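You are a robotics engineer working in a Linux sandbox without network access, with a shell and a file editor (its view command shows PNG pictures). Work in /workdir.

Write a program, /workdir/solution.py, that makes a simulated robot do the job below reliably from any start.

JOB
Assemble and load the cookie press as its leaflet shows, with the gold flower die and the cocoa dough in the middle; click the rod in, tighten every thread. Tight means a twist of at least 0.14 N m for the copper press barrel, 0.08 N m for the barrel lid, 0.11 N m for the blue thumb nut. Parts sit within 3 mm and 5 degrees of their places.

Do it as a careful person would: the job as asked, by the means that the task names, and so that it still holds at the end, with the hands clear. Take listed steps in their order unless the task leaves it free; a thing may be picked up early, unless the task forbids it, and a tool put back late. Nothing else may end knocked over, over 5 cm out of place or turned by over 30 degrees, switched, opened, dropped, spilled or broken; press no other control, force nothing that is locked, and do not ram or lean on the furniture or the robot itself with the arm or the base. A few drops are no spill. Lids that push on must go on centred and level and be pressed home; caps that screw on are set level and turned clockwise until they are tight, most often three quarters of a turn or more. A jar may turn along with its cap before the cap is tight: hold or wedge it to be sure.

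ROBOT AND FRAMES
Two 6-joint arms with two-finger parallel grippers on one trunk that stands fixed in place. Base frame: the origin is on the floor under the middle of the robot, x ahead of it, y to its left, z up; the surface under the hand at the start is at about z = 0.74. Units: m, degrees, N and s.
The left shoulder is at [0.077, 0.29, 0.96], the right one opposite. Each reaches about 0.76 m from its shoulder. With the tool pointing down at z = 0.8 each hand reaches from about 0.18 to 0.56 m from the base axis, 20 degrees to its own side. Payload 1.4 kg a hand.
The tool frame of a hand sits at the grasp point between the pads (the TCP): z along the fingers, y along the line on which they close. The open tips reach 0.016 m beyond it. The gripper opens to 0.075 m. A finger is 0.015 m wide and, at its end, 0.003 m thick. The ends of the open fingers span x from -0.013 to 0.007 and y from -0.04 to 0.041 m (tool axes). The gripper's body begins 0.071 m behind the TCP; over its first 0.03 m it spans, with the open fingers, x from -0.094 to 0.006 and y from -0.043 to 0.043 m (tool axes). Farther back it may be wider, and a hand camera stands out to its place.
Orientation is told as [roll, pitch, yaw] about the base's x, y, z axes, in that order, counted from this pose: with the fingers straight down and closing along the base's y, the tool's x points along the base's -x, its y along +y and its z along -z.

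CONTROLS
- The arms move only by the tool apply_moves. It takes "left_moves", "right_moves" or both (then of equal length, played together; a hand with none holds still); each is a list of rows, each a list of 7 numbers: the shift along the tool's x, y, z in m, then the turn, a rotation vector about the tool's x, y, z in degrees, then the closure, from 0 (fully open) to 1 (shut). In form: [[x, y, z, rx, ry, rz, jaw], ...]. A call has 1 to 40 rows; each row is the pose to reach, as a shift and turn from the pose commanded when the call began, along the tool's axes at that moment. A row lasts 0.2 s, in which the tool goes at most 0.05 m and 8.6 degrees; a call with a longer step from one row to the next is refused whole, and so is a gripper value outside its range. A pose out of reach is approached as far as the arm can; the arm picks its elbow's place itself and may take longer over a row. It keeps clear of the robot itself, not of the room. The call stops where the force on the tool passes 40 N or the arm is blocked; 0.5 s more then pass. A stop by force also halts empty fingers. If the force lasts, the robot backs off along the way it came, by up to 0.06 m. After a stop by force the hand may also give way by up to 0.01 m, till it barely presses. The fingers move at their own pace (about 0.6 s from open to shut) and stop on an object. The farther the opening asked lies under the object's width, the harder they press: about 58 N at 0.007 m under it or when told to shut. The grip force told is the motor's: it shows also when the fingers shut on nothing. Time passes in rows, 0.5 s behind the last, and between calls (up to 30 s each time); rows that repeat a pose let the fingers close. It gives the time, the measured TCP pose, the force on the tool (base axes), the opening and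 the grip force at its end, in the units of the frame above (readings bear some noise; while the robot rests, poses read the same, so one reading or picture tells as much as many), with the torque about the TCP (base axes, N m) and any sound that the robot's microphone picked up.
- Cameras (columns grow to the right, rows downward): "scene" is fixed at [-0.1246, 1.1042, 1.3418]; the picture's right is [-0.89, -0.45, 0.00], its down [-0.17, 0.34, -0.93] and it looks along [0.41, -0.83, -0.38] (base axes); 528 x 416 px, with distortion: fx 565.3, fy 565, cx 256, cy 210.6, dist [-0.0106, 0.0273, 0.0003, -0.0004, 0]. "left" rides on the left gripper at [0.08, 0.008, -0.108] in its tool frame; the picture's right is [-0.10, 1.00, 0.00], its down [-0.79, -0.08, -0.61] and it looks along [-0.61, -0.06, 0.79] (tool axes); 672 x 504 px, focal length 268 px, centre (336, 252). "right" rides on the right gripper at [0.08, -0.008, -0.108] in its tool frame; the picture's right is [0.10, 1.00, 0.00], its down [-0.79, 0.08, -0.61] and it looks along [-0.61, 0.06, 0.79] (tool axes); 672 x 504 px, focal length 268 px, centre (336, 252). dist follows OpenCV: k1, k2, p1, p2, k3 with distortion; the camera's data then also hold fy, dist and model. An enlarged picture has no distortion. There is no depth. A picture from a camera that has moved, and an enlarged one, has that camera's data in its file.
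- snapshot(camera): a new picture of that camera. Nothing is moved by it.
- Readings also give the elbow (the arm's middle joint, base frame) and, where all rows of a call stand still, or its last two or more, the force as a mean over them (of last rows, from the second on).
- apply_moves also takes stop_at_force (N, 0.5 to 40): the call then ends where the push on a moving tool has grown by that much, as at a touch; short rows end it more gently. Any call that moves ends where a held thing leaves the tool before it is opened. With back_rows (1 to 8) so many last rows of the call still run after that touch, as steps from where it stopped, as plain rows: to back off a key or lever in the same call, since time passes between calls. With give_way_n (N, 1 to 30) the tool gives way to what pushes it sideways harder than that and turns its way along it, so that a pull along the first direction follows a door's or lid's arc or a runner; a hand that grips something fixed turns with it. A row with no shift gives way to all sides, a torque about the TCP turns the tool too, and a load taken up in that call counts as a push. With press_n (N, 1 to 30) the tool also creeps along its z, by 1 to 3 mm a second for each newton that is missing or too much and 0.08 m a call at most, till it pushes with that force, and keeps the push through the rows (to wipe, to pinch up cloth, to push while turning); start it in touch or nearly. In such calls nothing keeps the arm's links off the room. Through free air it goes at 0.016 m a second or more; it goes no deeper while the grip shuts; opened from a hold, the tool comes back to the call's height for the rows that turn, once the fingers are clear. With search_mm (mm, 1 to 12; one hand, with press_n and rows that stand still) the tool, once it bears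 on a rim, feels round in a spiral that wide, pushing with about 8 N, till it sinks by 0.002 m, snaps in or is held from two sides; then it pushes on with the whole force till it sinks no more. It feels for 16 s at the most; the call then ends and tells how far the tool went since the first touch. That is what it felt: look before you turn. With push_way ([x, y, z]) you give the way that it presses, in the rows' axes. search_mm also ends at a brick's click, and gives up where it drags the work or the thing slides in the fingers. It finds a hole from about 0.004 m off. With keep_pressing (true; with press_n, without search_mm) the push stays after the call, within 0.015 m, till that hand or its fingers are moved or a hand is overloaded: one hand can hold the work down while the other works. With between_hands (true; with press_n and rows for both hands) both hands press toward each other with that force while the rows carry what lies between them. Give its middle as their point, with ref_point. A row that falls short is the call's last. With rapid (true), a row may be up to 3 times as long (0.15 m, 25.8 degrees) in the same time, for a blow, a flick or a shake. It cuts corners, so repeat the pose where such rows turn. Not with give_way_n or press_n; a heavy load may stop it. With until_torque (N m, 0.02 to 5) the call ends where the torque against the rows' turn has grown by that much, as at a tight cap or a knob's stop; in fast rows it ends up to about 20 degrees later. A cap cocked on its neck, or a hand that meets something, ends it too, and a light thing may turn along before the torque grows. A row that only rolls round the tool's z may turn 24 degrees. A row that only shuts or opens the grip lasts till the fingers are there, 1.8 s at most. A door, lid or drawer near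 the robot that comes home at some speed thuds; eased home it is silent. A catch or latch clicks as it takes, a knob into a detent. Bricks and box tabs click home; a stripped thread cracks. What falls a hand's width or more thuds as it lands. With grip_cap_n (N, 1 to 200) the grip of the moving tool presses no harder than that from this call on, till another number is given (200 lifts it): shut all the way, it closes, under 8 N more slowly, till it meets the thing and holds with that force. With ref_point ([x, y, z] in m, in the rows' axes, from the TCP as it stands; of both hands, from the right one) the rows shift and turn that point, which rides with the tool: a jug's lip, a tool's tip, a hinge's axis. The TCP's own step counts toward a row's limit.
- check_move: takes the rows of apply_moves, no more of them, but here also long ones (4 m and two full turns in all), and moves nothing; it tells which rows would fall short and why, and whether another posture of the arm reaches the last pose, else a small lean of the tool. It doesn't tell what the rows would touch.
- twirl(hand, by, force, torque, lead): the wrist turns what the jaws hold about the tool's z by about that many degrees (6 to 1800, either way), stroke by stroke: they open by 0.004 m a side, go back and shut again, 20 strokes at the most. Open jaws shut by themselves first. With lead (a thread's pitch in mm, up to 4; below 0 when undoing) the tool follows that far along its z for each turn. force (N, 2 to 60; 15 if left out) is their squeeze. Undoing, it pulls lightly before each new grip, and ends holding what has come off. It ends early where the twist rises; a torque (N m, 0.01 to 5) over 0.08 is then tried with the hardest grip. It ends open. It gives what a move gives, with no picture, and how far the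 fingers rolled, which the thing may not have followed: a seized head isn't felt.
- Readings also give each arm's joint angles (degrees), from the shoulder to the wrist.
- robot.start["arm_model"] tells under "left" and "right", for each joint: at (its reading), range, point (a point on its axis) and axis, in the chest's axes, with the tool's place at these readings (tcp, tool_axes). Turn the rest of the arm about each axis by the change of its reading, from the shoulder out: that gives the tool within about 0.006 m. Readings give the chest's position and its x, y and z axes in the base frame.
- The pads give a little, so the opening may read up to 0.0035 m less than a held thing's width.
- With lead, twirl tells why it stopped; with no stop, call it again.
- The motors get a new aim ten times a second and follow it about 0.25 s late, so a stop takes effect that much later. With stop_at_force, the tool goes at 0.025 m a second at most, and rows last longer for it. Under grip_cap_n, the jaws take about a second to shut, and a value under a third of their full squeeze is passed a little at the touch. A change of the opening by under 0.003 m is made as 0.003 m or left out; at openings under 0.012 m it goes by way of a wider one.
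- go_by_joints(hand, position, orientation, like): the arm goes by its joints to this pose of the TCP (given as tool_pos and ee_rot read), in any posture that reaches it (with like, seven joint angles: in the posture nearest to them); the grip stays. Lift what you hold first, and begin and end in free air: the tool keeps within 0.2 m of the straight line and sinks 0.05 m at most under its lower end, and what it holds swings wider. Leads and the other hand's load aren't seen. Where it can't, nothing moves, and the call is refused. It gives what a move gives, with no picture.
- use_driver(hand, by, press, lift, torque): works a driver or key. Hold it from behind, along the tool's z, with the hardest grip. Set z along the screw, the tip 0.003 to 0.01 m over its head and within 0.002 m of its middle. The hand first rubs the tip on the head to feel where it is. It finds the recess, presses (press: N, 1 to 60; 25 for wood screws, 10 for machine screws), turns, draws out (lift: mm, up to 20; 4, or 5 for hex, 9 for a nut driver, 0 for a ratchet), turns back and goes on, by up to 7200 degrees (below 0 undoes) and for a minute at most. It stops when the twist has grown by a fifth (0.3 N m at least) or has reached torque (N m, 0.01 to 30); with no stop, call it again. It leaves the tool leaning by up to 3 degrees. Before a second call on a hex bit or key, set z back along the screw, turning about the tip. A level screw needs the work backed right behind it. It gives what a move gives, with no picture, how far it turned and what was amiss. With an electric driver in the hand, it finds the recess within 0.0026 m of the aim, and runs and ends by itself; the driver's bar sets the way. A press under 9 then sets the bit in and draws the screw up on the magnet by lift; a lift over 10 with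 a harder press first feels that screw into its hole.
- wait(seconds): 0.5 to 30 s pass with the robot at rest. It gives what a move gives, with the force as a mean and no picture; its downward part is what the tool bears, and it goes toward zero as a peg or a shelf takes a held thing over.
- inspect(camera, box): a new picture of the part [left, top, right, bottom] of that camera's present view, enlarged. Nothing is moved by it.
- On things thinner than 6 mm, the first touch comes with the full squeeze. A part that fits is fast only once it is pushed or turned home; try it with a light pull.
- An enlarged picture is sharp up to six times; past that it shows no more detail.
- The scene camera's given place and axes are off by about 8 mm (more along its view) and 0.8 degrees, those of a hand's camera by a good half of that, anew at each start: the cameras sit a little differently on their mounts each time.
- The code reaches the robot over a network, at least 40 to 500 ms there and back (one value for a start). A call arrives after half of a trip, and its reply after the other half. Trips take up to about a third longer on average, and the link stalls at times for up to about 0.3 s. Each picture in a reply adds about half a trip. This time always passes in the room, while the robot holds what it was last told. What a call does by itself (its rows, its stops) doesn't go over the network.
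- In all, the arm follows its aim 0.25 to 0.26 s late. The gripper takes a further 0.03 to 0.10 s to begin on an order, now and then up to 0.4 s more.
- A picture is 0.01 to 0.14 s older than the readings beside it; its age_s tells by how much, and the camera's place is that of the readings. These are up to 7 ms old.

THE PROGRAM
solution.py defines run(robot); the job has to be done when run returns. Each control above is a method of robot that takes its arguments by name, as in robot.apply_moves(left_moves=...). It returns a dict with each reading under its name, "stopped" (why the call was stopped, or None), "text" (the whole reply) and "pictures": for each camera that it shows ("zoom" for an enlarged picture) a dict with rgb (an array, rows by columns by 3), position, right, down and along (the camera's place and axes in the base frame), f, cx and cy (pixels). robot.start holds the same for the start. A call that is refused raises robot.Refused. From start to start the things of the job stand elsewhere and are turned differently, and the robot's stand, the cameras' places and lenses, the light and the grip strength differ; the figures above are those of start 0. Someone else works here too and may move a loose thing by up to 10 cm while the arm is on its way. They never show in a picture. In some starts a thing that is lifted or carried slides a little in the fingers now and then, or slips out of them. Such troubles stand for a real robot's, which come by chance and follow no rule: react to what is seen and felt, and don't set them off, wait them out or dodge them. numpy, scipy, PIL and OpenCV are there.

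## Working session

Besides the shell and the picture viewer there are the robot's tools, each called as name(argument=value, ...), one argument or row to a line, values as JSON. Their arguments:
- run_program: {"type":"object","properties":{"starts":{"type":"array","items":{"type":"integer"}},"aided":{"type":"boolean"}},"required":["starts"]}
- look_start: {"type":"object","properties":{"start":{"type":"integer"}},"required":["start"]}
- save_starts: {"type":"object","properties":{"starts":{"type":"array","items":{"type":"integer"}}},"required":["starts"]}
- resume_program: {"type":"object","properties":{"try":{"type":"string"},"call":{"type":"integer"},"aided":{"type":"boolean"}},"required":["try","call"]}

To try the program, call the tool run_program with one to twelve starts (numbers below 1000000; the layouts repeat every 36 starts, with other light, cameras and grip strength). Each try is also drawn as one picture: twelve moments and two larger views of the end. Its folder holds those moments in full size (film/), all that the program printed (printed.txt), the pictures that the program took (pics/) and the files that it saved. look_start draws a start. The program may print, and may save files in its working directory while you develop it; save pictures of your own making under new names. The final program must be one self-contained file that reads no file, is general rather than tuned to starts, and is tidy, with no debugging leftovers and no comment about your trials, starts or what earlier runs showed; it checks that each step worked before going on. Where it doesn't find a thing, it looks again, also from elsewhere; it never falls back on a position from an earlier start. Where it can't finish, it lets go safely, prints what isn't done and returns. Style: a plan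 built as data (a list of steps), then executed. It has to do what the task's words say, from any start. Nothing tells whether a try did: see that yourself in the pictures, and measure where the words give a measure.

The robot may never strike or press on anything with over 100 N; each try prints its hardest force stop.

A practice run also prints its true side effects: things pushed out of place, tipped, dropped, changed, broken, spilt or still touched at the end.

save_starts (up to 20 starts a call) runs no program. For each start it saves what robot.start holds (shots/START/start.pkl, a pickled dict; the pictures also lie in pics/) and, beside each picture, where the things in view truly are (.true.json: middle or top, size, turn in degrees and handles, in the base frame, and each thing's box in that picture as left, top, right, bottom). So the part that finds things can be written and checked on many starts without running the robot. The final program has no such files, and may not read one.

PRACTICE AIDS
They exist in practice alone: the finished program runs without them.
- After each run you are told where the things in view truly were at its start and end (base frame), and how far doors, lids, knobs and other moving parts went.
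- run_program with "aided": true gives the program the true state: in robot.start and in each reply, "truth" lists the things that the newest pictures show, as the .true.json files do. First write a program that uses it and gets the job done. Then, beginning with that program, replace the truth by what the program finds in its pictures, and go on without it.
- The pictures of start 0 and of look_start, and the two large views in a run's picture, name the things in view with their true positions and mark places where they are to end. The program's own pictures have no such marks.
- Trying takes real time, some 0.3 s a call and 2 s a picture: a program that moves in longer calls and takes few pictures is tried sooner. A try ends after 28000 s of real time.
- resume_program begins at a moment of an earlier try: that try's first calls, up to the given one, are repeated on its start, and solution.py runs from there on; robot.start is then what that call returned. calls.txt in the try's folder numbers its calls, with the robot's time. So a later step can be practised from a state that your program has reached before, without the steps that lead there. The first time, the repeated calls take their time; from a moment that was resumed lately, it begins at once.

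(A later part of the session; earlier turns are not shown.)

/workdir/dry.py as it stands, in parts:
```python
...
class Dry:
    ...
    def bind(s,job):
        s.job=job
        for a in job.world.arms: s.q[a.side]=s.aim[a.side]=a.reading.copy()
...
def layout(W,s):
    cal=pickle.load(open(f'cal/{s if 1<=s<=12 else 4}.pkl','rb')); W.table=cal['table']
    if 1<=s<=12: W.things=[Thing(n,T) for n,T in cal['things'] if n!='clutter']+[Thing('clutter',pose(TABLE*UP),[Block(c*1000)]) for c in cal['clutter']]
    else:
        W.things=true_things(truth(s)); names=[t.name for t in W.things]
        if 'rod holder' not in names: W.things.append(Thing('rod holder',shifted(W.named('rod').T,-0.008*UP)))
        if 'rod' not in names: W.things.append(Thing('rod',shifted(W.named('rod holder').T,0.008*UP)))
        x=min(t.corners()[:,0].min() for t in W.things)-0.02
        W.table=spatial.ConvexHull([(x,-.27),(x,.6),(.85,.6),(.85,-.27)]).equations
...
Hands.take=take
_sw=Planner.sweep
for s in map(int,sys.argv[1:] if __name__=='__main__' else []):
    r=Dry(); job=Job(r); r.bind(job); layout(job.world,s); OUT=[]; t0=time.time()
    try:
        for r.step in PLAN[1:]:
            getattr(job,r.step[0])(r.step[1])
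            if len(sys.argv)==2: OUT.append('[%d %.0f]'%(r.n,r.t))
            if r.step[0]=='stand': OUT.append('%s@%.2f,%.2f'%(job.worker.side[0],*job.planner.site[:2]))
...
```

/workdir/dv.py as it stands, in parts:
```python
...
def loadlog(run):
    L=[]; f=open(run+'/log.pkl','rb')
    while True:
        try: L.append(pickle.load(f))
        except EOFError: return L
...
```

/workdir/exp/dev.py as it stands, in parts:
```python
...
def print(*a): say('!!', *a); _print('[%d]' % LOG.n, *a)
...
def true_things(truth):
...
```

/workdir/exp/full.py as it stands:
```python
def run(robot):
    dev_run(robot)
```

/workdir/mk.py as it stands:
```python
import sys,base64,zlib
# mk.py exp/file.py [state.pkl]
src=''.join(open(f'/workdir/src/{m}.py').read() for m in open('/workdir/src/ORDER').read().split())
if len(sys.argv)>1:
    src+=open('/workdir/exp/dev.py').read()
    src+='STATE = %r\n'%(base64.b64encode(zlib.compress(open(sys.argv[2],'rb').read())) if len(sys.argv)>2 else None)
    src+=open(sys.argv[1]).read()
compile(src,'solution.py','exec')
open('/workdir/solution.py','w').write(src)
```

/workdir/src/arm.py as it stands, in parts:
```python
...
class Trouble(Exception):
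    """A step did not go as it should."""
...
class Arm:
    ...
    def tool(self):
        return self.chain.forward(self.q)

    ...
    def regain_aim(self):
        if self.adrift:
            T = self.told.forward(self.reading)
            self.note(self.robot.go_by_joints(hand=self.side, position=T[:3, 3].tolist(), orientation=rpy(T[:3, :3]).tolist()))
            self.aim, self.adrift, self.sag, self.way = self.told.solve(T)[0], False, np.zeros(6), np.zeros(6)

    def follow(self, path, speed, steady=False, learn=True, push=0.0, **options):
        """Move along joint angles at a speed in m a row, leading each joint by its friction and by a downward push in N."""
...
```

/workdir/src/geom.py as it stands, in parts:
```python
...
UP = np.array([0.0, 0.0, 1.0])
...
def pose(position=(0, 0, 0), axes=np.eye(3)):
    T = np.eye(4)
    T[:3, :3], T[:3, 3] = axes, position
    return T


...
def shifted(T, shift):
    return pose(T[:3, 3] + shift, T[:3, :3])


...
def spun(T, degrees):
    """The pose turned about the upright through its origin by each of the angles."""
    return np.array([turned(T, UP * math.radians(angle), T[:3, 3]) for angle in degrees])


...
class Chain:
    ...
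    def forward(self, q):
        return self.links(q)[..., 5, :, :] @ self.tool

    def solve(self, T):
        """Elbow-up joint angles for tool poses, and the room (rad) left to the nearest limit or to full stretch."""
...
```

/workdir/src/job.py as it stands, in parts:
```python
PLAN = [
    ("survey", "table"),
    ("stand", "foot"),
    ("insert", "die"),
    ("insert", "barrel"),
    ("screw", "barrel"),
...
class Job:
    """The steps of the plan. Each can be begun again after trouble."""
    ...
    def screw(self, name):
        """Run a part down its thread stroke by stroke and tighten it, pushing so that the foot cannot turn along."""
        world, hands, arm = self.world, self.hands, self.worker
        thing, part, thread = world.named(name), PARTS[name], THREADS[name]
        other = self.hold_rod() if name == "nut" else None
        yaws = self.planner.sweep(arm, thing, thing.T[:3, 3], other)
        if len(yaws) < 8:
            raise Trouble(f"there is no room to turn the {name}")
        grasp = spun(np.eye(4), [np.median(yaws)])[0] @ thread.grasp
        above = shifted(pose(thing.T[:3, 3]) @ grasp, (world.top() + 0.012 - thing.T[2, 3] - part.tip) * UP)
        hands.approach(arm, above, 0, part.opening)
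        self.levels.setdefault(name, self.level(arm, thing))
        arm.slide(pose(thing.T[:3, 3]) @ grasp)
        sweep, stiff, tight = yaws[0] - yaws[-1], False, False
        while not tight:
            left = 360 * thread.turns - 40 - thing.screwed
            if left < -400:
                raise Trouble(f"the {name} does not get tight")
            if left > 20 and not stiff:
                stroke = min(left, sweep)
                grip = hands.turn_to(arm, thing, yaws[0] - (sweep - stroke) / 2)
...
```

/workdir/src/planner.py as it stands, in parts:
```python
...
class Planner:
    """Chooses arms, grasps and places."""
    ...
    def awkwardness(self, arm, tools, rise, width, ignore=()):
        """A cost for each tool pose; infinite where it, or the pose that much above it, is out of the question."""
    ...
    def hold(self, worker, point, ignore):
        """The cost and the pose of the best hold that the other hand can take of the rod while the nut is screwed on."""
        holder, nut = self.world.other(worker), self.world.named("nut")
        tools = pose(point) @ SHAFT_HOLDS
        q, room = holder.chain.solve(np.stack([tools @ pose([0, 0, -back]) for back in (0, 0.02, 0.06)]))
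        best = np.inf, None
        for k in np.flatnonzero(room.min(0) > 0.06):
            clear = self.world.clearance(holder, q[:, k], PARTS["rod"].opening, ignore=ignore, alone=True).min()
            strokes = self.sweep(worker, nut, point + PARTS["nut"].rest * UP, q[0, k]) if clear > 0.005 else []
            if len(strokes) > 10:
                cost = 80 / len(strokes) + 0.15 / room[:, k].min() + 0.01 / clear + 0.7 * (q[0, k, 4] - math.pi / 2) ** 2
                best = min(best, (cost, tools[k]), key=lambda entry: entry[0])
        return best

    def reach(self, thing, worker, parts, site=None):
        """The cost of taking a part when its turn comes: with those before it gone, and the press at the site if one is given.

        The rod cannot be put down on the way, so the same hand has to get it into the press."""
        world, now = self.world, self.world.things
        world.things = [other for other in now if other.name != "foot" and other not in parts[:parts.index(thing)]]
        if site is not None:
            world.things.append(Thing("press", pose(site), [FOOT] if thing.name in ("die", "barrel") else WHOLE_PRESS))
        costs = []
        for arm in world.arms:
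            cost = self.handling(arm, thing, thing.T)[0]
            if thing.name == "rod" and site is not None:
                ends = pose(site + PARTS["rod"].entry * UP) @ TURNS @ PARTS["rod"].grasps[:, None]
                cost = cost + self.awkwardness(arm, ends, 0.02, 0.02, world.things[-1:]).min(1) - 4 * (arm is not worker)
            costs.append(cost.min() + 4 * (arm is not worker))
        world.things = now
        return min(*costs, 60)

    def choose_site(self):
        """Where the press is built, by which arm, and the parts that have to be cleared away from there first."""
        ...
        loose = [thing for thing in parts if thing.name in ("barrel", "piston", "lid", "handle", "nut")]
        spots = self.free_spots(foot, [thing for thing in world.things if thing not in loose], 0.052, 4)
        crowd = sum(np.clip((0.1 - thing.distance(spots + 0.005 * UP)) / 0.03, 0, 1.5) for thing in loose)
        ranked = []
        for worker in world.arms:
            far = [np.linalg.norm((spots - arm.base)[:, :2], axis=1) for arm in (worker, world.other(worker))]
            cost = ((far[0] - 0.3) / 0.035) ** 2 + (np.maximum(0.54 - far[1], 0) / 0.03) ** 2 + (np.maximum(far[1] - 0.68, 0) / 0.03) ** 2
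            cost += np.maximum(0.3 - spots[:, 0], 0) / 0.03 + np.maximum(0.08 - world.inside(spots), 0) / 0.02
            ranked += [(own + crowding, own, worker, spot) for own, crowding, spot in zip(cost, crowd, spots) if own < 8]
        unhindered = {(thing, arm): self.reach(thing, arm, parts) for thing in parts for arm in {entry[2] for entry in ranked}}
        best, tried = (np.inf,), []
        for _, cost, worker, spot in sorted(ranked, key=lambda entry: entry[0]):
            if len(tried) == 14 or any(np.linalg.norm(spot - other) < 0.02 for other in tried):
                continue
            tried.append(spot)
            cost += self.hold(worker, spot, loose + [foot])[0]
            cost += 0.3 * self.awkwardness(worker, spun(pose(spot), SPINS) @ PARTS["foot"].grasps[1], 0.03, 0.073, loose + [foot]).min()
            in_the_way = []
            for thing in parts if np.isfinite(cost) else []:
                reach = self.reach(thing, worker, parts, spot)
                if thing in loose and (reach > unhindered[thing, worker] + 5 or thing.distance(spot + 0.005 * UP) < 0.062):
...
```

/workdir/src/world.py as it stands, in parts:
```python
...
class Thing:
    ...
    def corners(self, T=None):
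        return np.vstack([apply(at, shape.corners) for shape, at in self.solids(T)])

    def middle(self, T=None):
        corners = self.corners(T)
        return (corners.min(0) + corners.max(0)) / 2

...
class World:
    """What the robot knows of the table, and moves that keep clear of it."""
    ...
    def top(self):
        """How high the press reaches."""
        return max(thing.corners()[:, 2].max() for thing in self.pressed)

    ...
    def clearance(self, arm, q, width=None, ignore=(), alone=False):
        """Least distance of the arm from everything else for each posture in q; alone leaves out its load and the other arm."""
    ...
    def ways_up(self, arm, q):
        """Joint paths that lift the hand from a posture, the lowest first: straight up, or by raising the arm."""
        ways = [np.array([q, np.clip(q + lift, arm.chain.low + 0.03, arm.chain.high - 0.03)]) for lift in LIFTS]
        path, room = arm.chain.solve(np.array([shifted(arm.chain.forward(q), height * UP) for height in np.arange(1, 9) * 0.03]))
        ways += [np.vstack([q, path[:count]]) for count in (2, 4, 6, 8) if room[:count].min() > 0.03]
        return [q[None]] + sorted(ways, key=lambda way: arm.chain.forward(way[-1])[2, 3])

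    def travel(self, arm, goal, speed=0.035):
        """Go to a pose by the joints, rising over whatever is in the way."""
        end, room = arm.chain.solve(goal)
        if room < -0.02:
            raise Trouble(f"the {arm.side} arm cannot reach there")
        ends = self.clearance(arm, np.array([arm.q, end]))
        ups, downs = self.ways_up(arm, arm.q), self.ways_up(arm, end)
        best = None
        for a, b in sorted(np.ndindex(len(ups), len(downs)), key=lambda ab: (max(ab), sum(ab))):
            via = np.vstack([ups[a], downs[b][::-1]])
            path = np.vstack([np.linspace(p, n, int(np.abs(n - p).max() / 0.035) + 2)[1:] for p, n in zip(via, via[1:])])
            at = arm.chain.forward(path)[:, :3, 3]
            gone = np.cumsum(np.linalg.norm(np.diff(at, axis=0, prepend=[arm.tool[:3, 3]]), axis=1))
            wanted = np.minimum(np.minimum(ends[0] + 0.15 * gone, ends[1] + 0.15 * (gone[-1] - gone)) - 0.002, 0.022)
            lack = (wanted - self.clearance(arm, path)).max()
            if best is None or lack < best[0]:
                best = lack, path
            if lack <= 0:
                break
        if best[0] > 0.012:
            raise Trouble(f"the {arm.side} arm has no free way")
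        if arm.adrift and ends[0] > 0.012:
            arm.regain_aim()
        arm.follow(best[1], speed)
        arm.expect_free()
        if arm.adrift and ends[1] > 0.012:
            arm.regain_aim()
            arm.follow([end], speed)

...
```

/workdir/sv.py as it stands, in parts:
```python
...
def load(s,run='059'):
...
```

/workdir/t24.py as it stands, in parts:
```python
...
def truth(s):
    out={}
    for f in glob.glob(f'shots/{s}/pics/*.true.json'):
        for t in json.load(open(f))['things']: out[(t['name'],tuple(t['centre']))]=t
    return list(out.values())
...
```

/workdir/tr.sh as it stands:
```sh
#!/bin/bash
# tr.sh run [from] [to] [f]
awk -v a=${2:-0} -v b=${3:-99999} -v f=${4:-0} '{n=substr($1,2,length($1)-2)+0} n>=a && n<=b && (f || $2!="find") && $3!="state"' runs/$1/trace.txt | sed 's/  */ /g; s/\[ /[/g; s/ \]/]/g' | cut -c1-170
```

```bash
cd /workdir && python3 - <<'EOF'
def sub(f, a, b):
    s=open('src/'+f).read(); assert s.count(a)==1, (f,a); open('src/'+f,'w').write(s.replace(a,b))
sub('job.py','''        if len(yaws) < 8:
            raise Trouble(f"there is no room to turn the {name}")
        grasp = spun(np.eye(4), [np.median(yaws)])[0] @ thread.grasp
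        above = shifted(pose(thing.T[:3, 3]) @ grasp, (world.top() + 0.012 - thing.T[2, 3] - part.tip) * UP)
''','''        if len(yaws) < 8:
            raise Trouble(f"there is no room to turn the {name}")
        grasps = spun(np.eye(4), yaws) @ thread.grasp
        tools = pose(thing.T[:3, 3] + 0.026 * UP) @ grasps
        best = self.planner.awkwardness(arm, tools, 0, part.opening, world.pressed).argmin()
        above, grasp = tools[best], grasps[best]
''')
sub('planner.py','''        return min(*costs, 60)
''','''        return min(*costs, np.inf if thing.name == "rod" and site is not None else 60)
''')
sub('planner.py','''            if len(tried) == 14 or any''','''            if len(tried) >= 14 and np.isfinite(best[0]) or any''')
sub('planner.py','if own < 8]','if own < 12]')
s=open('dry.py').read()
s=s.replace("_sw=Planner.sweep\n","""_sw=Planner.sweep
def sweep(s,*a):
    r=_sw(s,*a)
    if s.world.robot.step[0]=='screw': OUT.append('<%d>'%(5*len(r)))
    return r
Planner.sweep=sweep
""")
open('dry.py','w').write(s)
EOF
cat > t40.py <<'EOF'
import sys; sys.argv=sys.argv[:1]
from dry import *
import dry
s=9
r=Dry(); job=Job(r); r.bind(job); layout(job.world,s); dry.OUT=[]
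_tr=World.travel
def travel(W,arm,goal,*a):
    try: _tr(W,arm,goal,*a)
    except Trouble:
        end=arm.chain.solve(goal)[0]; print(np.degrees(arm.q),np.degrees(end),W.clearance(arm,np.array([arm.q,end])),arm.tool[:3,3],goal[:3,3],job.foot.T[:3,3])
        for w in W.ways_up(arm,arm.q)+W.ways_up(arm,end):
            p=np.linspace(w[0],w[-1],8); print(len(w),arm.chain.forward(w[-1])[:3,3],W.clearance(arm,p)*1000)
        raise
World.travel=travel
for r.step in PLAN[1:]: getattr(job,r.step[0])(r.step[1])
EOF
python3 t40.py 2>&1 | tail -32 | cut -c1-200;  python3 dry.py 2 18 2>&1 | cut -c1-420
```

```text
5 [0.29 0.26 0.91] [15.14 15.18  7.11  6.55  6.51  7.02  8.09  9.74]
2 [0.33 0.25 0.91] [15.14 14.83  7.4   6.97  7.03  6.18  6.12  8.78]
2 [0.33 0.25 0.92] [15.14 14.26  5.32  5.82  6.17  7.38  9.49 15.55]
7 [0.29 0.26 0.97] [15.14 14.17  5.48  5.84  6.4  13.33 20.61 26.89]
2 [0.36 0.25 1.01] [15.14 11.07  6.68  9.24 15.31 25.28 38.   38.  ]
9 [0.29 0.26 1.03] [15.14  9.19  6.94 10.13 16.8  23.8  36.12 38.  ]
2 [0.35 0.25 1.04] [15.14  7.88  6.04 11.38 21.98 30.74 38.   38.  ]
Traceback (most recent call last):
  File "/workdir/t40.py", line 15, in <module>
    for r.step in PLAN[1:]: getattr(job,r.step[0])(r.step[1])
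                            ~~~~~~~~~~~~~~~~~~~~~~^^^^^^^^^^^
  File "/workdir/src/job.py", line 168, in insert
    self.fetch(thing)
    ~~~~~~~~~~^^^^^^^
  File "/workdir/src/job.py", line 116, in fetch
    return self.hands.take(thing, move)
           ~~~~~~~~~~~~~~~^^^^^^^^^^^^^
  File "/workdir/dry.py", line 48, in take
    OUT.append('%s:%s%.0f/%.0f'%(thing.name[:3],move.arm.side[0].upper(),tilt(move.start@move.grasp@pose(axes=FINGERS_DOWN)),move.cost)); return _take(s,thing,move)
                                                                                                                                                 ~~~~~^^^^^^^^^^^^^^
  File "/workdir/src/hands.py", line 94, in take
    self.approach(arm, move.start @ move.grasp, part.rise, opening_for(thing))
    ~~~~~~~~~~~~~^^^^^^^^^^^^^^^^^^^^^^^^^^^^^^^^^^^^^^^^^^^^^^^^^^^^^^^^^^^^^
  File "/workdir/src/hands.py", line 69, in approach
    self.world.travel(arm, shifted(goal, rise * UP))
    ~~~~~~~~~~~~~~~~~^^^^^^^^^^^^^^^^^^^^^^^^^^^^^^^
  File "/workdir/t40.py", line 8, in travel
    try: _tr(W,arm,goal,*a)
         ~~~^^^^^^^^^^^^^^^
  File "/workdir/src/world.py", line 130, in travel
    raise Trouble(f"the {arm.side} arm has no free way")
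dv.Trouble: the left arm has no free way
2 11s 897 1321 foo:L0/2 l@0.37,0.23 die:L0/3 bar:L9/19 bar:L48/14 <235> hon:L27/7 coc:L10/4 hon:L27/7 pis:L40/9 pis:L0/2 rod:L40/10 lid:L20/5 <245> han:R40/12 han:L10/4 nut:L10/3 <150> <140> <160> 
18 1s 0 0  FAIL ('stand', 'foot') Trouble('there is no room to build the press') ['stand:82', 'choose_site:177']
```

```bash
cd /workdir && python3 - <<'EOF'
def sub(f, a, b):
    s=open('src/'+f).read(); assert s.count(a)==1, (f,a); open('src/'+f,'w').write(s.replace(a,b))
sub('world.py','''            lack = (wanted - self.clearance(arm, path)).max()
            if best is None or lack < best[0]:
                best = lack, path
            if lack <= 0:
                break
        if best[0] > 0.012:
            raise Trouble(f"the {arm.side} arm has no free way")
        if arm.adrift and ends[0] > 0.012:
            arm.regain_aim()
        arm.follow(best[1], speed)
''','''            clear = self.clearance(arm, path)
            if clear.min() > min(*ends, 0.006) - 0.003 and (wanted - clear).max() < best[0]:
                best = (wanted - clear).max(), path
            if best[0] <= 0:
                break
        if best[1] is None:
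            raise Trouble(f"the {arm.side} arm has no free way")
        if arm.adrift and ends[0] > 0.012:
            arm.regain_aim()
        arm.follow(best[1], speed if best[0] < 0.008 else speed / 2)
''')
sub('world.py','        best = None\n','        best = np.inf, None\n')
EOF
cat > t41.py <<'EOF'
import sys; sys.argv=sys.argv[:1]
from dry import *
import dry
r=Dry(); job=Job(r); r.bind(job); layout(job.world,18); dry.OUT=[]; r.step=PLAN[1]
W=job.world
for t in W.things: print(t.name, t.middle()[:2]*1000, end='; ')
print(); print(W.table)
_h=Planner.hold
def hold(s,w,p,i):
    r=_h(s,w,p,i); print(w.side,p[:2]*1000,'hold %.1f'%r[0],end=' | '); return r
Planner.hold=hold
try: job.planner.choose_site()
except Trouble as e: print(e)
EOF
python3 t41.py 2>&1 | cut -c1-2500
```

```text
foot [551.  32.]; die [583. 241.]; honey [ 498. -142.]; cocoa [443. -97.]; honey [ 431. -167.]; piston [557. 132.]; handle [660. 121.]; barrel [531.97 355.97]; rod [642. -75.]; lid [441.  45.]; nut [396. 186.]; plate [ 457. -135.]; other die [503. 236.]; rod holder [642. -75.]; die holder [583. 241.]; 
[[-1.    0.    0.36]
 [-0.    1.   -0.6 ]
 [-0.   -1.   -0.27]
 [ 1.    0.   -0.85]]
left [432. 324.] hold 6.6 | left [432. 348.] hold 7.2 | left [432. 144.] hold inf | left [456. 324.] hold inf | left [432. 120.] hold inf | there is no room to build the press
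```

View /workdir/shots/18/pics/000_scene.png

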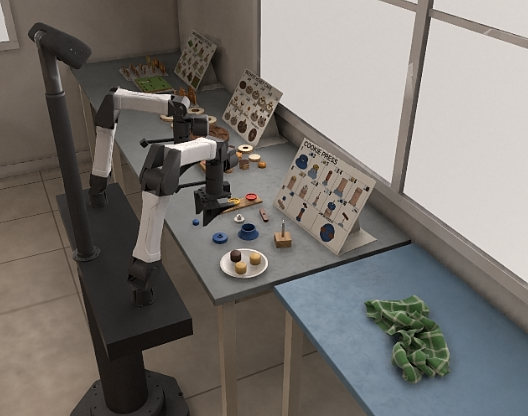

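```bash
cd /workdir && cat > t42.py <<'EOF'
from dv import *
from t24 import truth
for s in range(1,13):
    cal=pickle.load(open(f'cal/{s}.pkl','rb')); E=cal['table']
    xs=np.arange(0.1,0.6,0.002); out=[]
    for y in (-0.15,0.1,0.35):
        ins=-(np.c_[xs,np.full(len(xs),y)]@E[:,:2].T+E[:,2]).max(1); out.append(xs[ins>0].min() if (ins>0).any() else np.nan)
    th=true_things(truth(s)); print(s,np.array(out),'min thing %.2f'%min(t.corners()[:,0].min() for t in th), 'mean x %.2f'%np.mean([t.middle()[0] for t in th]), 'rod',[t.T[:2,3] for t in th if t.name=='rod'])
print([ (s,round(float(np.mean([t.middle()[0] for t in true_things(truth(s))])),2)) for s in range(36)])
EOF
python3 t42.py
```

```text
1 [0.3 0.3 0.3] min thing 0.32 mean x 0.49 rod [array([ 0.59, -0.05])]
2 [0.29 0.3  0.3 ] min thing 0.33 mean x 0.50 rod [array([0.62, 0.04])]
3 [0.29 0.29 0.29] min thing 0.34 mean x 0.49 rod [array([ 0.59, -0.04])]
4 [0.2  0.19 0.19] min thing 0.24 mean x 0.42 rod [array([ 0.56, -0.02])]
5 [0.19 0.19 0.2 ] min thing 0.20 mean x 0.38 rod [array([ 0.46, -0.04])]
6 [0.23 0.22 0.22] min thing 0.32 mean x 0.48 rod [array([ 0.57, -0.05])]
7 [0.25 0.25 0.24] min thing 0.28 mean x 0.44 rod [array([ 0.57, -0.07])]
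8 [0.29 0.29 0.28] min thing 0.33 mean x 0.48 rod [array([0.57, 0.01])]
9 [0.24 0.24 0.24] min thing 0.29 mean x 0.47 rod [array([ 0.59, -0.03])]
10 [0.26 0.27 0.28] min thing 0.26 mean x 0.44 rod [array([ 0.56, -0.01])]
11 [0.24 0.24 0.25] min thing 0.26 mean x 0.46 rod [array([ 0.53, -0.11])]
12 [0.29 0.29 0.29] min thing 0.32 mean x 0.48 rod [array([0.56, 0.03])]
[(0, 0.4), (1, 0.49), (2, 0.5), (3, 0.49), (4, 0.42), (5, 0.38), (6, 0.48), (7, 0.44), (8, 0.48), (9, 0.47), (10, 0.44), (11, 0.46), (12, 0.48), (13, 0.41), (14, 0.39), (15, 0.37), (16, 0.45), (17, 0.46), (18, 0.53), (19, 0.46), (20, 0.4), (21, 0.47), (22, 0.38), (23, 0.46), (24, 0.48), (25, 0.48), (26, 0.51), (27, 0.37), (28, 0.39), (29, 0.39), (30, 0.4), (31, 0.5), (32, 0.43), (33, 0.4), (34, 0.53), (35, 0.38)]
```

```bash
cd /workdir && sed -i 's|x=min(t.corners()\[:,0\].min() for t in W.things)-0.02|x=min(min(t.corners()[:,0].min() for t in W.things)-0.02,np.mean([t.middle()[0] for t in W.things])-0.195)|' dry.py && python3 mk.py exp/full.py && (nohup python3 dry.py $(seq 0 35) > dry.out 2>&1 &) ; sleep 1; echo ok
```

```text
ok
```

run_program(
  starts=[1,2,3,4,5,6],
)

```text
start 1: the program ran to its end; ended at 1527 s after 897 calls; force stops 0; side effects: none; picture: runs/067_start1/film.png
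truly, at the start (base frame, m): cookie press foot middle [0.667, 0.067, 0.756], turned 80.0 degrees; flower die middle [0.442, 0.259, 0.763], turned -92.0 degrees; honey dough round middle [0.484, -0.145, 0.759], turned -99.0 degrees; cocoa dough round middle [0.428, -0.1, 0.759], turned -99.0 degrees; honey dough round middle [0.417, -0.17, 0.759], turned -99.0 degrees; press piston middle [0.497, 0.131, 0.753], turned -121.0 degrees; press handle middle [0.467, 0.026, 0.746], turned -175.0 degrees; copper press barrel middle [0.646, 0.234, 0.765], turned -56.0 degrees; piston rod middle [0.595, -0.054, 0.795], turned -67.0 degrees; barrel lid middle [0.465, 0.346, 0.751], turned -107.0 degrees; blue thumb nut middle [0.43, 0.099, 0.748], turned -132.0 degrees; dough plate middle [0.443, -0.138, 0.746], turned -99.0 degrees; star die middle [0.362, 0.262, 0.763], turned -92.0 degrees; die holder middle [0.442, 0.259, 0.75], turned -92.0 degrees; rod holder middle [0.595, -0.054, 0.756], turned -67.0 degrees; sugar bee middle [0.595, 0.46, 0.764], turned 0.0 degrees
truly, at the end (base frame, m): cookie press foot middle [0.361, 0.169, 0.756], turned 68.0 degrees; flower die middle [0.36, 0.168, 0.76], turned -134.0 degrees; honey dough round middle [0.359, 0.168, 0.833], turned -61.0 degrees; press piston middle [0.361, 0.168, 0.861], turned -179.0 degrees; press handle middle [0.362, 0.169, 0.937], turned 138.0 degrees; copper press barrel middle [0.361, 0.169, 0.82], turned -103.0 degrees; piston rod middle [0.361, 0.168, 0.906], turned -42.0 degrees; barrel lid middle [0.361, 0.169, 0.876], turned -139.0 degrees; blue thumb nut middle [0.361, 0.168, 0.952], turned -168.0 degrees; star die middle [0.362, 0.262, 0.763], turned -92.0 degrees; die holder middle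 [0.442, 0.259, 0.75], turned -92.0 degrees; ribbon die middle [0.522, 0.257, 0.763], turned -92.0 degrees; sugar bee middle [0.595, 0.46, 0.764], turned 0.0 degrees; dough plate middle [0.443, -0.138, 0.746], turned -99.0 degrees; sugar flower middle [0.595, 0.505, 0.762], turned 0.0 degrees; sugar bee middle [0.595, 0.55, 0.764], turned 0.0 degrees
[109] insert barrel: the barrel lies the other way round
[897] done t 1527 real 2229

start 2: the program ran to its end; ended at 626 s after 379 calls; force stops 0; side effects: none; picture: runs/067_start2/film.png
truly, at the start (base frame, m): cookie press foot middle [0.445, 0.074, 0.756], turned -89.0 degrees; flower die middle [0.484, 0.31, 0.763], turned -93.0 degrees; honey dough round middle [0.467, -0.103, 0.759], turned -87.0 degrees; cocoa dough round middle [0.403, -0.071, 0.759], turned -87.0 degrees; honey dough round middle [0.407, -0.142, 0.759], turned -87.0 degrees; press piston middle [0.693, 0.267, 0.753], turned 150.0 degrees; press handle middle [0.695, -0.088, 0.746], turned 159.0 degrees; copper press barrel middle [0.492, 0.422, 0.765], turned 141.0 degrees; piston rod middle [0.618, 0.035, 0.795], turned -93.0 degrees; barrel lid middle [0.579, 0.228, 0.751], turned -5.0 degrees; blue thumb nut middle [0.347, 0.026, 0.748], turned -75.0 degrees; dough plate middle [0.426, -0.106, 0.746], turned -87.0 degrees; star die middle [0.404, 0.314, 0.763], turned -93.0 degrees; die holder middle [0.484, 0.31, 0.75], turned -93.0 degrees; sugar bee middle [0.595, 0.51, 0.764], turned 0.0 degrees; ribbon die middle [0.564, 0.306, 0.763], turned -93.0 degrees
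truly, at the end (base frame, m): cookie press foot middle [0.367, 0.235, 0.756], turned -104.0 degrees; honey dough round middle [0.366, 0.235, 0.834], turned -53.0 degrees; press piston middle [0.693, 0.267, 0.753], turned 150.0 degrees; press handle middle [0.695, -0.088, 0.746], turned 159.0 degrees; copper press barrel middle [0.367, 0.235, 0.82], turned 91.0 degrees; piston rod middle [0.618, 0.035, 0.795], turned -93.0 degrees; barrel lid middle [0.579, 0.228, 0.751], turned -5.0 degrees; blue thumb nut middle [0.347, 0.026, 0.748], turned -75.0 degrees; star die middle [0.404, 0.314, 0.763], turned -93.0 degrees; die holder middle [0.484, 0.31, 0.75], turned -93.0 degrees; ribbon die middle [0.564, 0.306, 0.763], turned -93.0 degrees; dough plate middle [0.426, -0.106, 0.746], turned -87.0 degrees
[323] insert honey: the honey is not in the fingers
[378] insert honey: neither hand can get at the honey
[378] insert honey: neither hand can get at the honey
[378] insert honey: neither hand can get at the honey
[378] insert honey: neither hand can get at the honey
[378] insert honey: neither hand can get at the honey
[379] Not done from insert honey

start 3: the program ran to its end; ended at 1183 s after 894 calls; force stops 0; side effects: none; picture: runs/067_start3/film.png
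truly, at the start (base frame, m): cookie press foot middle [0.469, 0.137, 0.756], turned 152.0 degrees; flower die middle [0.485, 0.322, 0.763], turned -90.0 degrees; honey dough round middle [0.497, -0.088, 0.759], turned -91.0 degrees; cocoa dough round middle [0.436, -0.051, 0.759], turned -91.0 degrees; honey dough round middle [0.435, -0.122, 0.759], turned -91.0 degrees; press piston middle [0.423, 0.422, 0.753], turned -57.0 degrees; press handle middle [0.675, 0.021, 0.746], turned 65.0 degrees; copper press barrel middle [0.598, 0.19, 0.765], turned -47.0 degrees; piston rod middle [0.588, -0.04, 0.795], turned -88.0 degrees; barrel lid middle [0.37, 0.24, 0.751], turned 87.0 degrees; blue thumb nut middle [0.482, 0.036, 0.748], turned 32.0 degrees; star die middle [0.405, 0.322, 0.763], turned -90.0 degrees; dough plate middle [0.456, -0.087, 0.746], turned -91.0 degrees; die holder middle [0.485, 0.322, 0.75], turned -90.0 degrees; sugar bee middle [0.595, 0.51, 0.764], turned 0.0 degrees; ribbon die middle [0.565, 0.322, 0.763], turned -90.0 degrees
truly, at the end (base frame, m): cookie press foot middle [0.363, 0.147, 0.756], turned 137.0 degrees; flower die middle [0.364, 0.146, 0.76], turned -120.0 degrees; honey dough round middle [0.361, 0.147, 0.834], turned -66.0 degrees; cocoa dough round middle [0.364, 0.147, 0.804], turned -72.0 degrees; press piston middle [0.363, 0.146, 0.861], turned -111.0 degrees; press handle middle [0.678, 0.021, 0.746], turned 64.0 degrees; copper press barrel middle [0.363, 0.147, 0.82], turned -115.0 degrees; piston rod middle [0.362, 0.146, 0.906], turned -62.0 degrees; barrel lid middle [0.363, 0.147, 0.876], turned 26.0 degrees; blue thumb nut middle [0.482, 0.036, 0.748], turned 32.0 degrees; star die middle [0.405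, 0.322, 0.763], turned -90.0 degrees; die holder middle [0.485, 0.322, 0.75], turned -90.0 degrees; ribbon die middle [0.565, 0.322, 0.763], turned -90.0 degrees; dough plate middle [0.456, -0.087, 0.746], turned -91.0 degrees
[477] insert rod: the rod does not go in
[586] insert rod: the rod does not go in
[801] insert handle: the handle is not where it was
[819] insert handle: the handle is not where it was
[833] insert handle: the handle is not where it was
[855] insert handle: the handle is not where it was
[876] insert handle: the handle is not where it was
[893] insert handle: the handle is not where it was
[894] Not done from insert handle

start 4: the program ran to its end; ended at 662 s after 374 calls; force stops 0; side effects: none; picture: runs/067_start4/film.png
truly, at the start (base frame, m): cookie press foot middle [0.404, 0.074, 0.756], turned -175.0 degrees; flower die middle [0.396, 0.369, 0.763], turned -91.0 degrees; honey dough round middle [0.366, -0.102, 0.759], turned -101.0 degrees; cocoa dough round middle [0.312, -0.056, 0.759], turned -101.0 degrees; honey dough round middle [0.299, -0.126, 0.759], turned -101.0 degrees; press piston middle [0.515, 0.087, 0.753], turned -83.0 degrees; press handle middle [0.604, -0.112, 0.746], turned -19.0 degrees; copper press barrel middle [0.53, 0.21, 0.765], turned 46.0 degrees; piston rod middle [0.561, -0.018, 0.795], turned -83.0 degrees; barrel lid middle [0.312, 0.196, 0.751], turned -14.0 degrees; blue thumb nut middle [0.42, 0.178, 0.748], turned 113.0 degrees; dough plate middle [0.326, -0.095, 0.746], turned -101.0 degrees; star die middle [0.316, 0.37, 0.763], turned -91.0 degrees; rod holder middle [0.561, -0.018, 0.756], turned -83.0 degrees; die holder middle [0.396, 0.369, 0.75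], turned -91.0 degrees; ribbon die middle [0.476, 0.368, 0.763], turned -91.0 degrees
truly, at the end (base frame, m): cookie press foot middle [0.376, 0.279, 0.756], turned 168.0 degrees; cocoa dough round middle [0.375, 0.28, 0.804], turned -55.0 degrees; honey dough round middle [0.378, 0.33, 0.763], turned -30.0 degrees; press piston middle [0.515, 0.087, 0.753], turned -83.0 degrees; press handle middle [0.604, -0.112, 0.746], turned -19.0 degrees; copper press barrel middle [0.376, 0.279, 0.82], turned 76.0 degrees; piston rod middle [0.561, -0.018, 0.795], turned -83.0 degrees; barrel lid middle [0.312, 0.196, 0.751], turned -14.0 degrees; blue thumb nut middle [0.42, 0.178, 0.748], turned 113.0 degrees; star die middle [0.316, 0.37, 0.763], turned -91.0 degrees; die holder middle [0.396, 0.369, 0.75], turned -91.0 degrees; ribbon die middle [0.476, 0.368, 0.763], turned -91.0 degrees; sugar bee middle [0.495, 0.51, 0.764], turned 0.0 degrees; sugar flower middle [0.495, 0.555, 0.762], turned 0.0 degrees; sugar bee middle [0.495, 0.6, 0.764], turned 0.0 degrees; sugar flower middle [0.495, 0.645, 0.762], turned 0.0 degrees
[306] insert honey: the honey is not in the fingers
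[320] insert honey: the honey is not where it was
[333] insert honey: the honey is not where it was
[346] insert honey: the honey is not where it was
[359] insert honey: the honey is not where it was
[372] insert honey: the honey is not where it was
[374] Not done from insert honey

start 5: the program ran to its end; ended at 669 s after 481 calls; force stops 0; side effects: none; picture: runs/067_start5/film.png
truly, at the start (base frame, m): cookie press foot middle [0.572, -0.137, 0.756], turned 54.0 degrees; flower die middle [0.422, 0.176, 0.763], turned -100.0 degrees; honey dough round middle [0.376, -0.182, 0.759], turned -90.0 degrees; cocoa dough round middle [0.314, -0.146, 0.759], turned -90.0 degrees; honey dough round middle [0.314, -0.218, 0.759], turned -90.0 degrees; press piston middle [0.393, 0.036, 0.753], turned -57.0 degrees; press handle middle [0.589, -0.022, 0.746], turned -66.0 degrees; copper press barrel middle [0.44, 0.325, 0.765], turned 8.0 degrees; piston rod middle [0.456, -0.044, 0.795], turned -87.0 degrees; barrel lid middle [0.229, 0.016, 0.751], turned -57.0 degrees; blue thumb nut middle [0.213, -0.199, 0.748], turned 65.0 degrees; sugar bee middle [0.495, 0.41, 0.764], turned 0.0 degrees; sugar flower middle [0.495, 0.455, 0.762], turned 0.0 degrees; dough plate middle [0.335, -0.182, 0.746], turned -90.0 degrees; sugar bee middle [0.495, 0.5, 0.764], turned 0.0 degrees; star die middle [0.343, 0.19, 0.763], turned -100.0 degrees
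truly, at the end (base frame, m): cookie press foot middle [0.314, 0.344, 0.756], turned 142.0 degrees; flower die middle [0.314, 0.344, 0.76], turned -88.0 degrees; press piston middle [0.313, 0.344, 0.861], turned -43.0 degrees; press handle middle [0.589, -0.022, 0.746], turned -66.0 degrees; copper press barrel middle [0.314, 0.344, 0.82], turned -69.0 degrees; piston rod middle [0.313, 0.344, 0.906], turned -29.0 degrees; barrel lid middle [0.229, 0.016, 0.751], turned -57.0 degrees; blue thumb nut middle [0.213, -0.199, 0.748], turned 65.0 degrees; star die middle [0.343, 0.19, 0.763], turned -100.0 degrees; die holder middle [0.422, 0.176, 0.75], turned -100.0 degrees; rod holder middle [0.453, -0.043, 0.756], turned -86.0 degrees; dough plate middle [0.335, -0.182, 0.746], turned -90.0 degrees; ribbon die middle [0.501, 0.163, 0.763], turned -100.0 degrees
[459] insert lid: the left arm was stopped: stopped in row 30 (left hand): the arm was blocked (arm near the robot's body); the commanded pose is now the measured one
[473] insert lid: row 3 steps farther than a row can; nothing moved
[475] insert lid: row 3 steps farther than a row can; nothing moved
[475] insert lid: row 3 steps farther than a row can; nothing moved
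[475] insert lid: row 3 steps farther than a row can; nothing moved
[475] insert lid: row 3 steps farther than a row can; nothing moved
[475] while letting go: row 3 steps farther than a row can; nothing moved
[475] Not done from insert lid

start 6: the program ran to its end; ended at 1471 s after 1052 calls; force stops 0; side effects: none; picture: runs/067_start6/film.png
truly, at the start (base frame, m): cookie press foot middle [0.444, 0.049, 0.756], turned 152.0 degrees; flower die middle [0.452, 0.28, 0.763], turned -88.0 degrees; honey dough round middle [0.447, -0.124, 0.759], turned -101.0 degrees; cocoa dough round middle [0.393, -0.078, 0.759], turned -101.0 degrees; honey dough round middle [0.38, -0.148, 0.759], turned -101.0 degrees; press piston middle [0.466, 0.383, 0.753], turned -42.0 degrees; press handle middle [0.635, -0.172, 0.746], turned -93.0 degrees; copper press barrel middle [0.609, 0.048, 0.765], turned -64.0 degrees; piston rod middle [0.573, -0.053, 0.795], turned -88.0 degrees; barrel lid middle [0.552, 0.177, 0.751], turned -43.0 degrees; blue thumb nut middle [0.407, 0.2, 0.748], turned -99.0 degrees; star die middle [0.372, 0.277, 0.763], turned -88.0 degrees; dough plate middle [0.406, -0.117, 0.746], turned -101.0 degrees; die holder middle [0.452, 0.28, 0.75], turned -88.0 degrees; ribbon die middle [0.532, 0.283, 0.763], turned -88.0 degrees; rod holder middle [0.573, -0.053, 0.756], turned -88.0 degrees
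truly, at the end (base frame, m): cookie press foot middle [0.331, 0.162, 0.756], turned 144.0 degrees; press handle middle [0.332, 0.162, 0.937], turned -154.0 degrees; copper press barrel middle [0.331, 0.162, 0.82], turned 59.0 degrees; piston rod middle [0.331, 0.162, 0.906], turned -62.0 degrees; barrel lid middle [0.331, 0.162, 0.876], turned -60.0 degrees; blue thumb nut middle [0.331, 0.162, 0.952], turned -100.0 degrees; star die middle [0.372, 0.277, 0.763], turned -88.0 degrees; die holder middle [0.452, 0.28, 0.75], turned -88.0 degrees; ribbon die middle [0.532, 0.283, 0.763], turned -88.0 degrees; pick holder middle [0.545, 0.595, 0.752], turned -90.0 degrees; dough plate middle [0.406, -0.117, 0.746], turned -101.0 degrees; honey-topped comb cake middle [0.63, 0.536, 0.756], turned -90.0 degrees; chocolate-topped comb cake middle [0.63, 0.618, 0.756], turned -90.0 degrees
[576] insert handle: the right arm cannot reach there
[579] insert handle: the handle is not where it was
[596] insert handle: the right arm was stopped: stopped in row 1 (right hand): the arm was blocked (hand on something outside); the commanded pose is now the measured one
[693] insert handle: the handle is not in its place
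[1052] done t 1471 real 2225
```

```bash
cd /workdir
./tr.sh 067_start2 305 380 1 | head -40; echo; ./tr.sh 067_start4 290 322 1 | head -20; cut -c1-260 dry.out | grep FAIL; wc -l dry.out
```

```text
[305] find honey sup 0.81 seen 157 shift [-0.19 -1.73 3.42] turn [-0.07 0.02 0.]
[308] find honey sup 0.78 seen 156 shift [0.6 -0.02 0.52] turn [-0.03 0.05 0.]
[319] find honey sup 0.85 seen 152 shift [0.02 -0.23 0.04] turn [-0.77 -1.21 0.04]
[319] take honey left cost 6.9 lean 27 w 38.7 f 0.6 grip err [0.74 0.25 1.25] [0.1 1.47 -0.08]
[321] find honey sup 0.88 seen 153 shift [-0.03 0.02 -0.14] turn [0.05 -0.17 0.01]
[322] find foot sup 0.78 seen 822 shift [2.69 -1.06 -0.45] turn [-0.04 -0.04 0.]
[323] !! insert honey: the honey is not in the fingers
[378] !! insert honey: neither hand can get at the honey
[378] !! insert honey: neither hand can get at the honey
[378] !! insert honey: neither hand can get at the honey
[378] !! insert honey: neither hand can get at the honey
[378] !! insert honey: neither hand can get at the honey
[378] Traceback (most recent call last):
[379] !! Not done from insert honey

[294] find honey sup 0.77 seen 145 shift [0.45 -0.66 1.01] turn [0.12 -0.02 -0.]
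[305] find honey sup 0.83 seen 149 shift [-0.24 -0.21 -0.36] turn [0.98 -0.25 -0.01]
[305] take honey left cost 3.6 lean 10 w 38.6 f 0.7 grip err [-1.05 -0.01 0.85] [-1.18 -1.08 0.06]
[306] !! insert honey: the honey is not in the fingers
[320] !! insert honey: the honey is not where it was
36 dry.out
```

```bash
cd /workdir && cat > sq.py <<'EOF'
from dv import *
L=loadlog('runs/'+sys.argv[1]); a,b=int(sys.argv[2]),int(sys.argv[3]); side=sys.argv[4]
print(' '.join('%d:%.1f/%.1f'%(n,r[side+'_width']*1000,r[side+'_grasp_force']) for n,name,kw,r in L if name not in('note','start') and a<=n<=b and side+'_width' in r))
EOF
python3 sq.py 067_start2 305 326 left; python3 sq.py 067_start4 288 308 left
```

```text
306:54.8/0.0 307:54.8/0.2 309:54.8/0.0 310:54.8/0.1 311:54.8/0.0 312:54.8/0.2 313:54.8/0.0 314:54.8/0.0 315:54.8/0.1 316:44.7/0.0 317:39.0/1.1 318:38.7/0.6 320:38.7/0.8 323:38.7/0.0 324:38.7/0.6 325:54.8/0.1 326:74.7/0.1
289:54.5/0.0 290:54.5/0.0 291:54.5/0.0 292:54.5/0.1 293:54.5/0.2 295:54.5/0.0 296:54.5/0.0 297:54.5/0.0 298:54.5/0.1 299:54.5/0.1 300:54.5/0.1 301:54.5/0.1 302:44.6/0.1 303:38.6/1.5 304:38.6/0.7 306:38.6/0.3 307:38.6/0.1 308:54.5/0.0
```

```bash
cd /workdir && ./tr.sh 067_start3 355 640 | cut -c1-150 | head -40; ./tr.sh 067_start3 355 420 1 | grep find | cut -c1-120 | head -20;  ./tr.sh 067_start3 780 835 1 | head -16
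```

```text
[355] lower from 142.0 to 121.0 reached 122.1 off [0.07 0.88] tilt 0.2 F [0.1 -0.3 0.]
[359] in_place piston True [-0.79 -0.4 107.83] tilt 0.0
[359] == step 9 insert rod
[369] take rod right cost 7.6 lean 34 w 9.0 f 52.0 grip err [-1.05 0.11 -1.] [0.08 0.22 -0.13]
[384] lower from 142.1 to 127.1 reached 137.7 off [0.86 0.15] tilt 0.4 F [0.2 -1.1 -0.8]
[403] lower from 141.3 to 126.3 reached 142.9 off [-0.26 0.36] tilt 0.0 F [1.4 2.1 -0.2]
[417] lower from 141.4 to 126.4 reached 142.1 off [-1.42 -0.43] tilt 0.2 F [-1.5 -1.4 -1.3]
[438] lower from 141.3 to 126.3 reached 137.6 off [2.77 2.09] tilt 0.7 F [-0.3 -1.9 -0.8]
[460] lower from 141.3 to 126.3 reached 138.1 off [3.04 -0.34] tilt 0.5 F [3.2 3.7 1.4]
[476] lower from 141.3 to 126.3 reached 137.8 off [1.35 2.1] tilt 0.7 F [0.1 0.1 -0.6]
[477] !! insert rod: the rod does not go in
[491] lower from 141.2 to 126.2 reached 137.6 off [1.62 1.53] tilt 0.4 F [-0.7 -1.2 -0.7]
[509] lower from 141.2 to 126.2 reached 137.9 off [1.28 1.79] tilt 0.5 F [1.1 0.4 -0.1]
[531] lower from 141.3 to 126.3 reached 137.3 off [1.28 2.53] tilt 0.8 F [-0.9 -2. -0.2]
[552] lower from 141.2 to 126.2 reached 137.7 off [1.35 1.91] tilt 0.6 F [-1.2 -1.6 -1.]
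[570] lower from 141.4 to 126.4 reached 137.5 off [1. -0.11] tilt 0.2 F [-2.7 -3.7 -2.1]
[585] lower from 141.4 to 126.4 reached 137.6 off [1.32 2.82] tilt 0.6 F [-1.9 -2.4 -0.9]
[586] !! insert rod: the rod does not go in
[604] lower from 141.2 to 126.2 reached 138.3 off [2.29 2.23] tilt 0.7 F [2.7 4.4 0.4]
[625] lower from 141.2 to 126.2 reached 128.4 off [0.15 0.82] tilt 0.2 F [2.2 2.5 0.3]
[629] in_place rod True [-0.33 -0.48 119.44] tilt 0.6
[629] == step 10 click rod
[637] flick aim z 69.7
[640] flick aim z 68.5
[358] find foot sup 0.90 seen 818 shift [0.66 1.66 0.82] turn [0.07 -0.02 -0.]
[359] find piston sup 0.92 seen 285 shift [-0.86 0.06 -0.39] turn [-0.1 0.3 0.]
[362] find rod sup 0.89 seen 174 shift [1.43 1.63 1.49] turn [-0.01 -0.13 -0.03]
[364] find rod sup 0.82 seen 170 shift [1.44 -0.14 -0.01] turn [-0.05 -0.02 0.04]
[369] find rod sup 0.72 seen 142 shift [1.1 0.64 0.68] turn [0.37 -0.5 0.01]
[371] find rod sup 0.77 seen 143 shift [-0.18 -0.27 0.19] turn [0.16 -0.19 -0.02]
[372] find foot sup 0.88 seen 662 shift [1.47 1.01 2.17] turn [0.55 -0.4 -0.]
[373] find piston sup 0.88 seen 221 shift [-0.14 -0.85 0.6] turn [-0.33 -0.02 -4.5]
[376] find rod sup 0.76 seen 144 shift [-0.03 -0.13 -0.] turn [-0.13 0.03 -0.02]
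[387] find rod sup 0.78 seen 143 shift [0.05 0.15 -0.01] turn [0.16 -0.09 -0.]
[388] find foot sup 0.89 seen 580 shift [1.18 -1.14 -0.8] turn [-0.01 0.05 0.]
[389] find piston sup 0.88 seen 227 shift [0.46 0.57 0.14] turn [-0.15 0.13 -1.04]
[392] find rod sup 0.77 seen 143 shift [0.1 0.19 -0.01] turn [0.15 -0.05 -0.01]
[406] find rod sup 0.78 seen 143 shift [-0.11 -0.19 0.02] turn [-0.17 0.11 -0.01]
[407] find foot sup 0.89 seen 616 shift [0.24 -0.14 0.17] turn [0. -0.01 -0.]
[408] find piston sup 0.89 seen 226 shift [0.04 0.07 -0.06] turn [0.06 -0.01 0.27]
[411] find rod sup 0.77 seen 143 shift [-0.03 -0.11 0.03] turn [0.02 -0.07 -0.02]
[420] find rod sup 0.78 seen 143 shift [0.03 0.09 -0.02] turn [0.01 0.1 0.]
[785] twist lid asked 70 screwed 723 result 0.245 tq [-0.1 -0.04 -0.07] F [-4.3 2. 10.4] w 56.0
[790] find foot sup 0.92 seen 441 shift [1.68 0.13 0.28] turn [0.01 -0.09 -0.]
[791] find lid sup 0.84 seen 440 shift [-1.07 -0.24 0.05] turn [-0.2 0.32 -0.]
[791] level lid 126.8 tilt 0.3
[791] == step 13 insert handle
[794] find handle sup 0.85 seen 274 shift [7.97 5.09 0.82] turn [0.4 0.44 -0.]
[801] !! insert handle: the handle is not where it was
[812] find handle sup 0.84 seen 287 shift [6.8 4.46 1.68] turn [0.32 0.44 0.28]
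[818] find handle sup 0.12 seen 22 shift [0.32 0.16 2.56] turn [0.02 -0.03 -0.14]
[819] find handle sup 0.05 seen 9 shift [0.88 -0.07 0.72] turn [0.01 -0.01 -0.3]
[819] !! insert handle: the handle is not where it was
[829] find handle sup 0.84 seen 277 shift [6.58 3.62 1.53] turn [0.61 0.32 0.68]
[833] !! insert handle: the handle is not where it was
```

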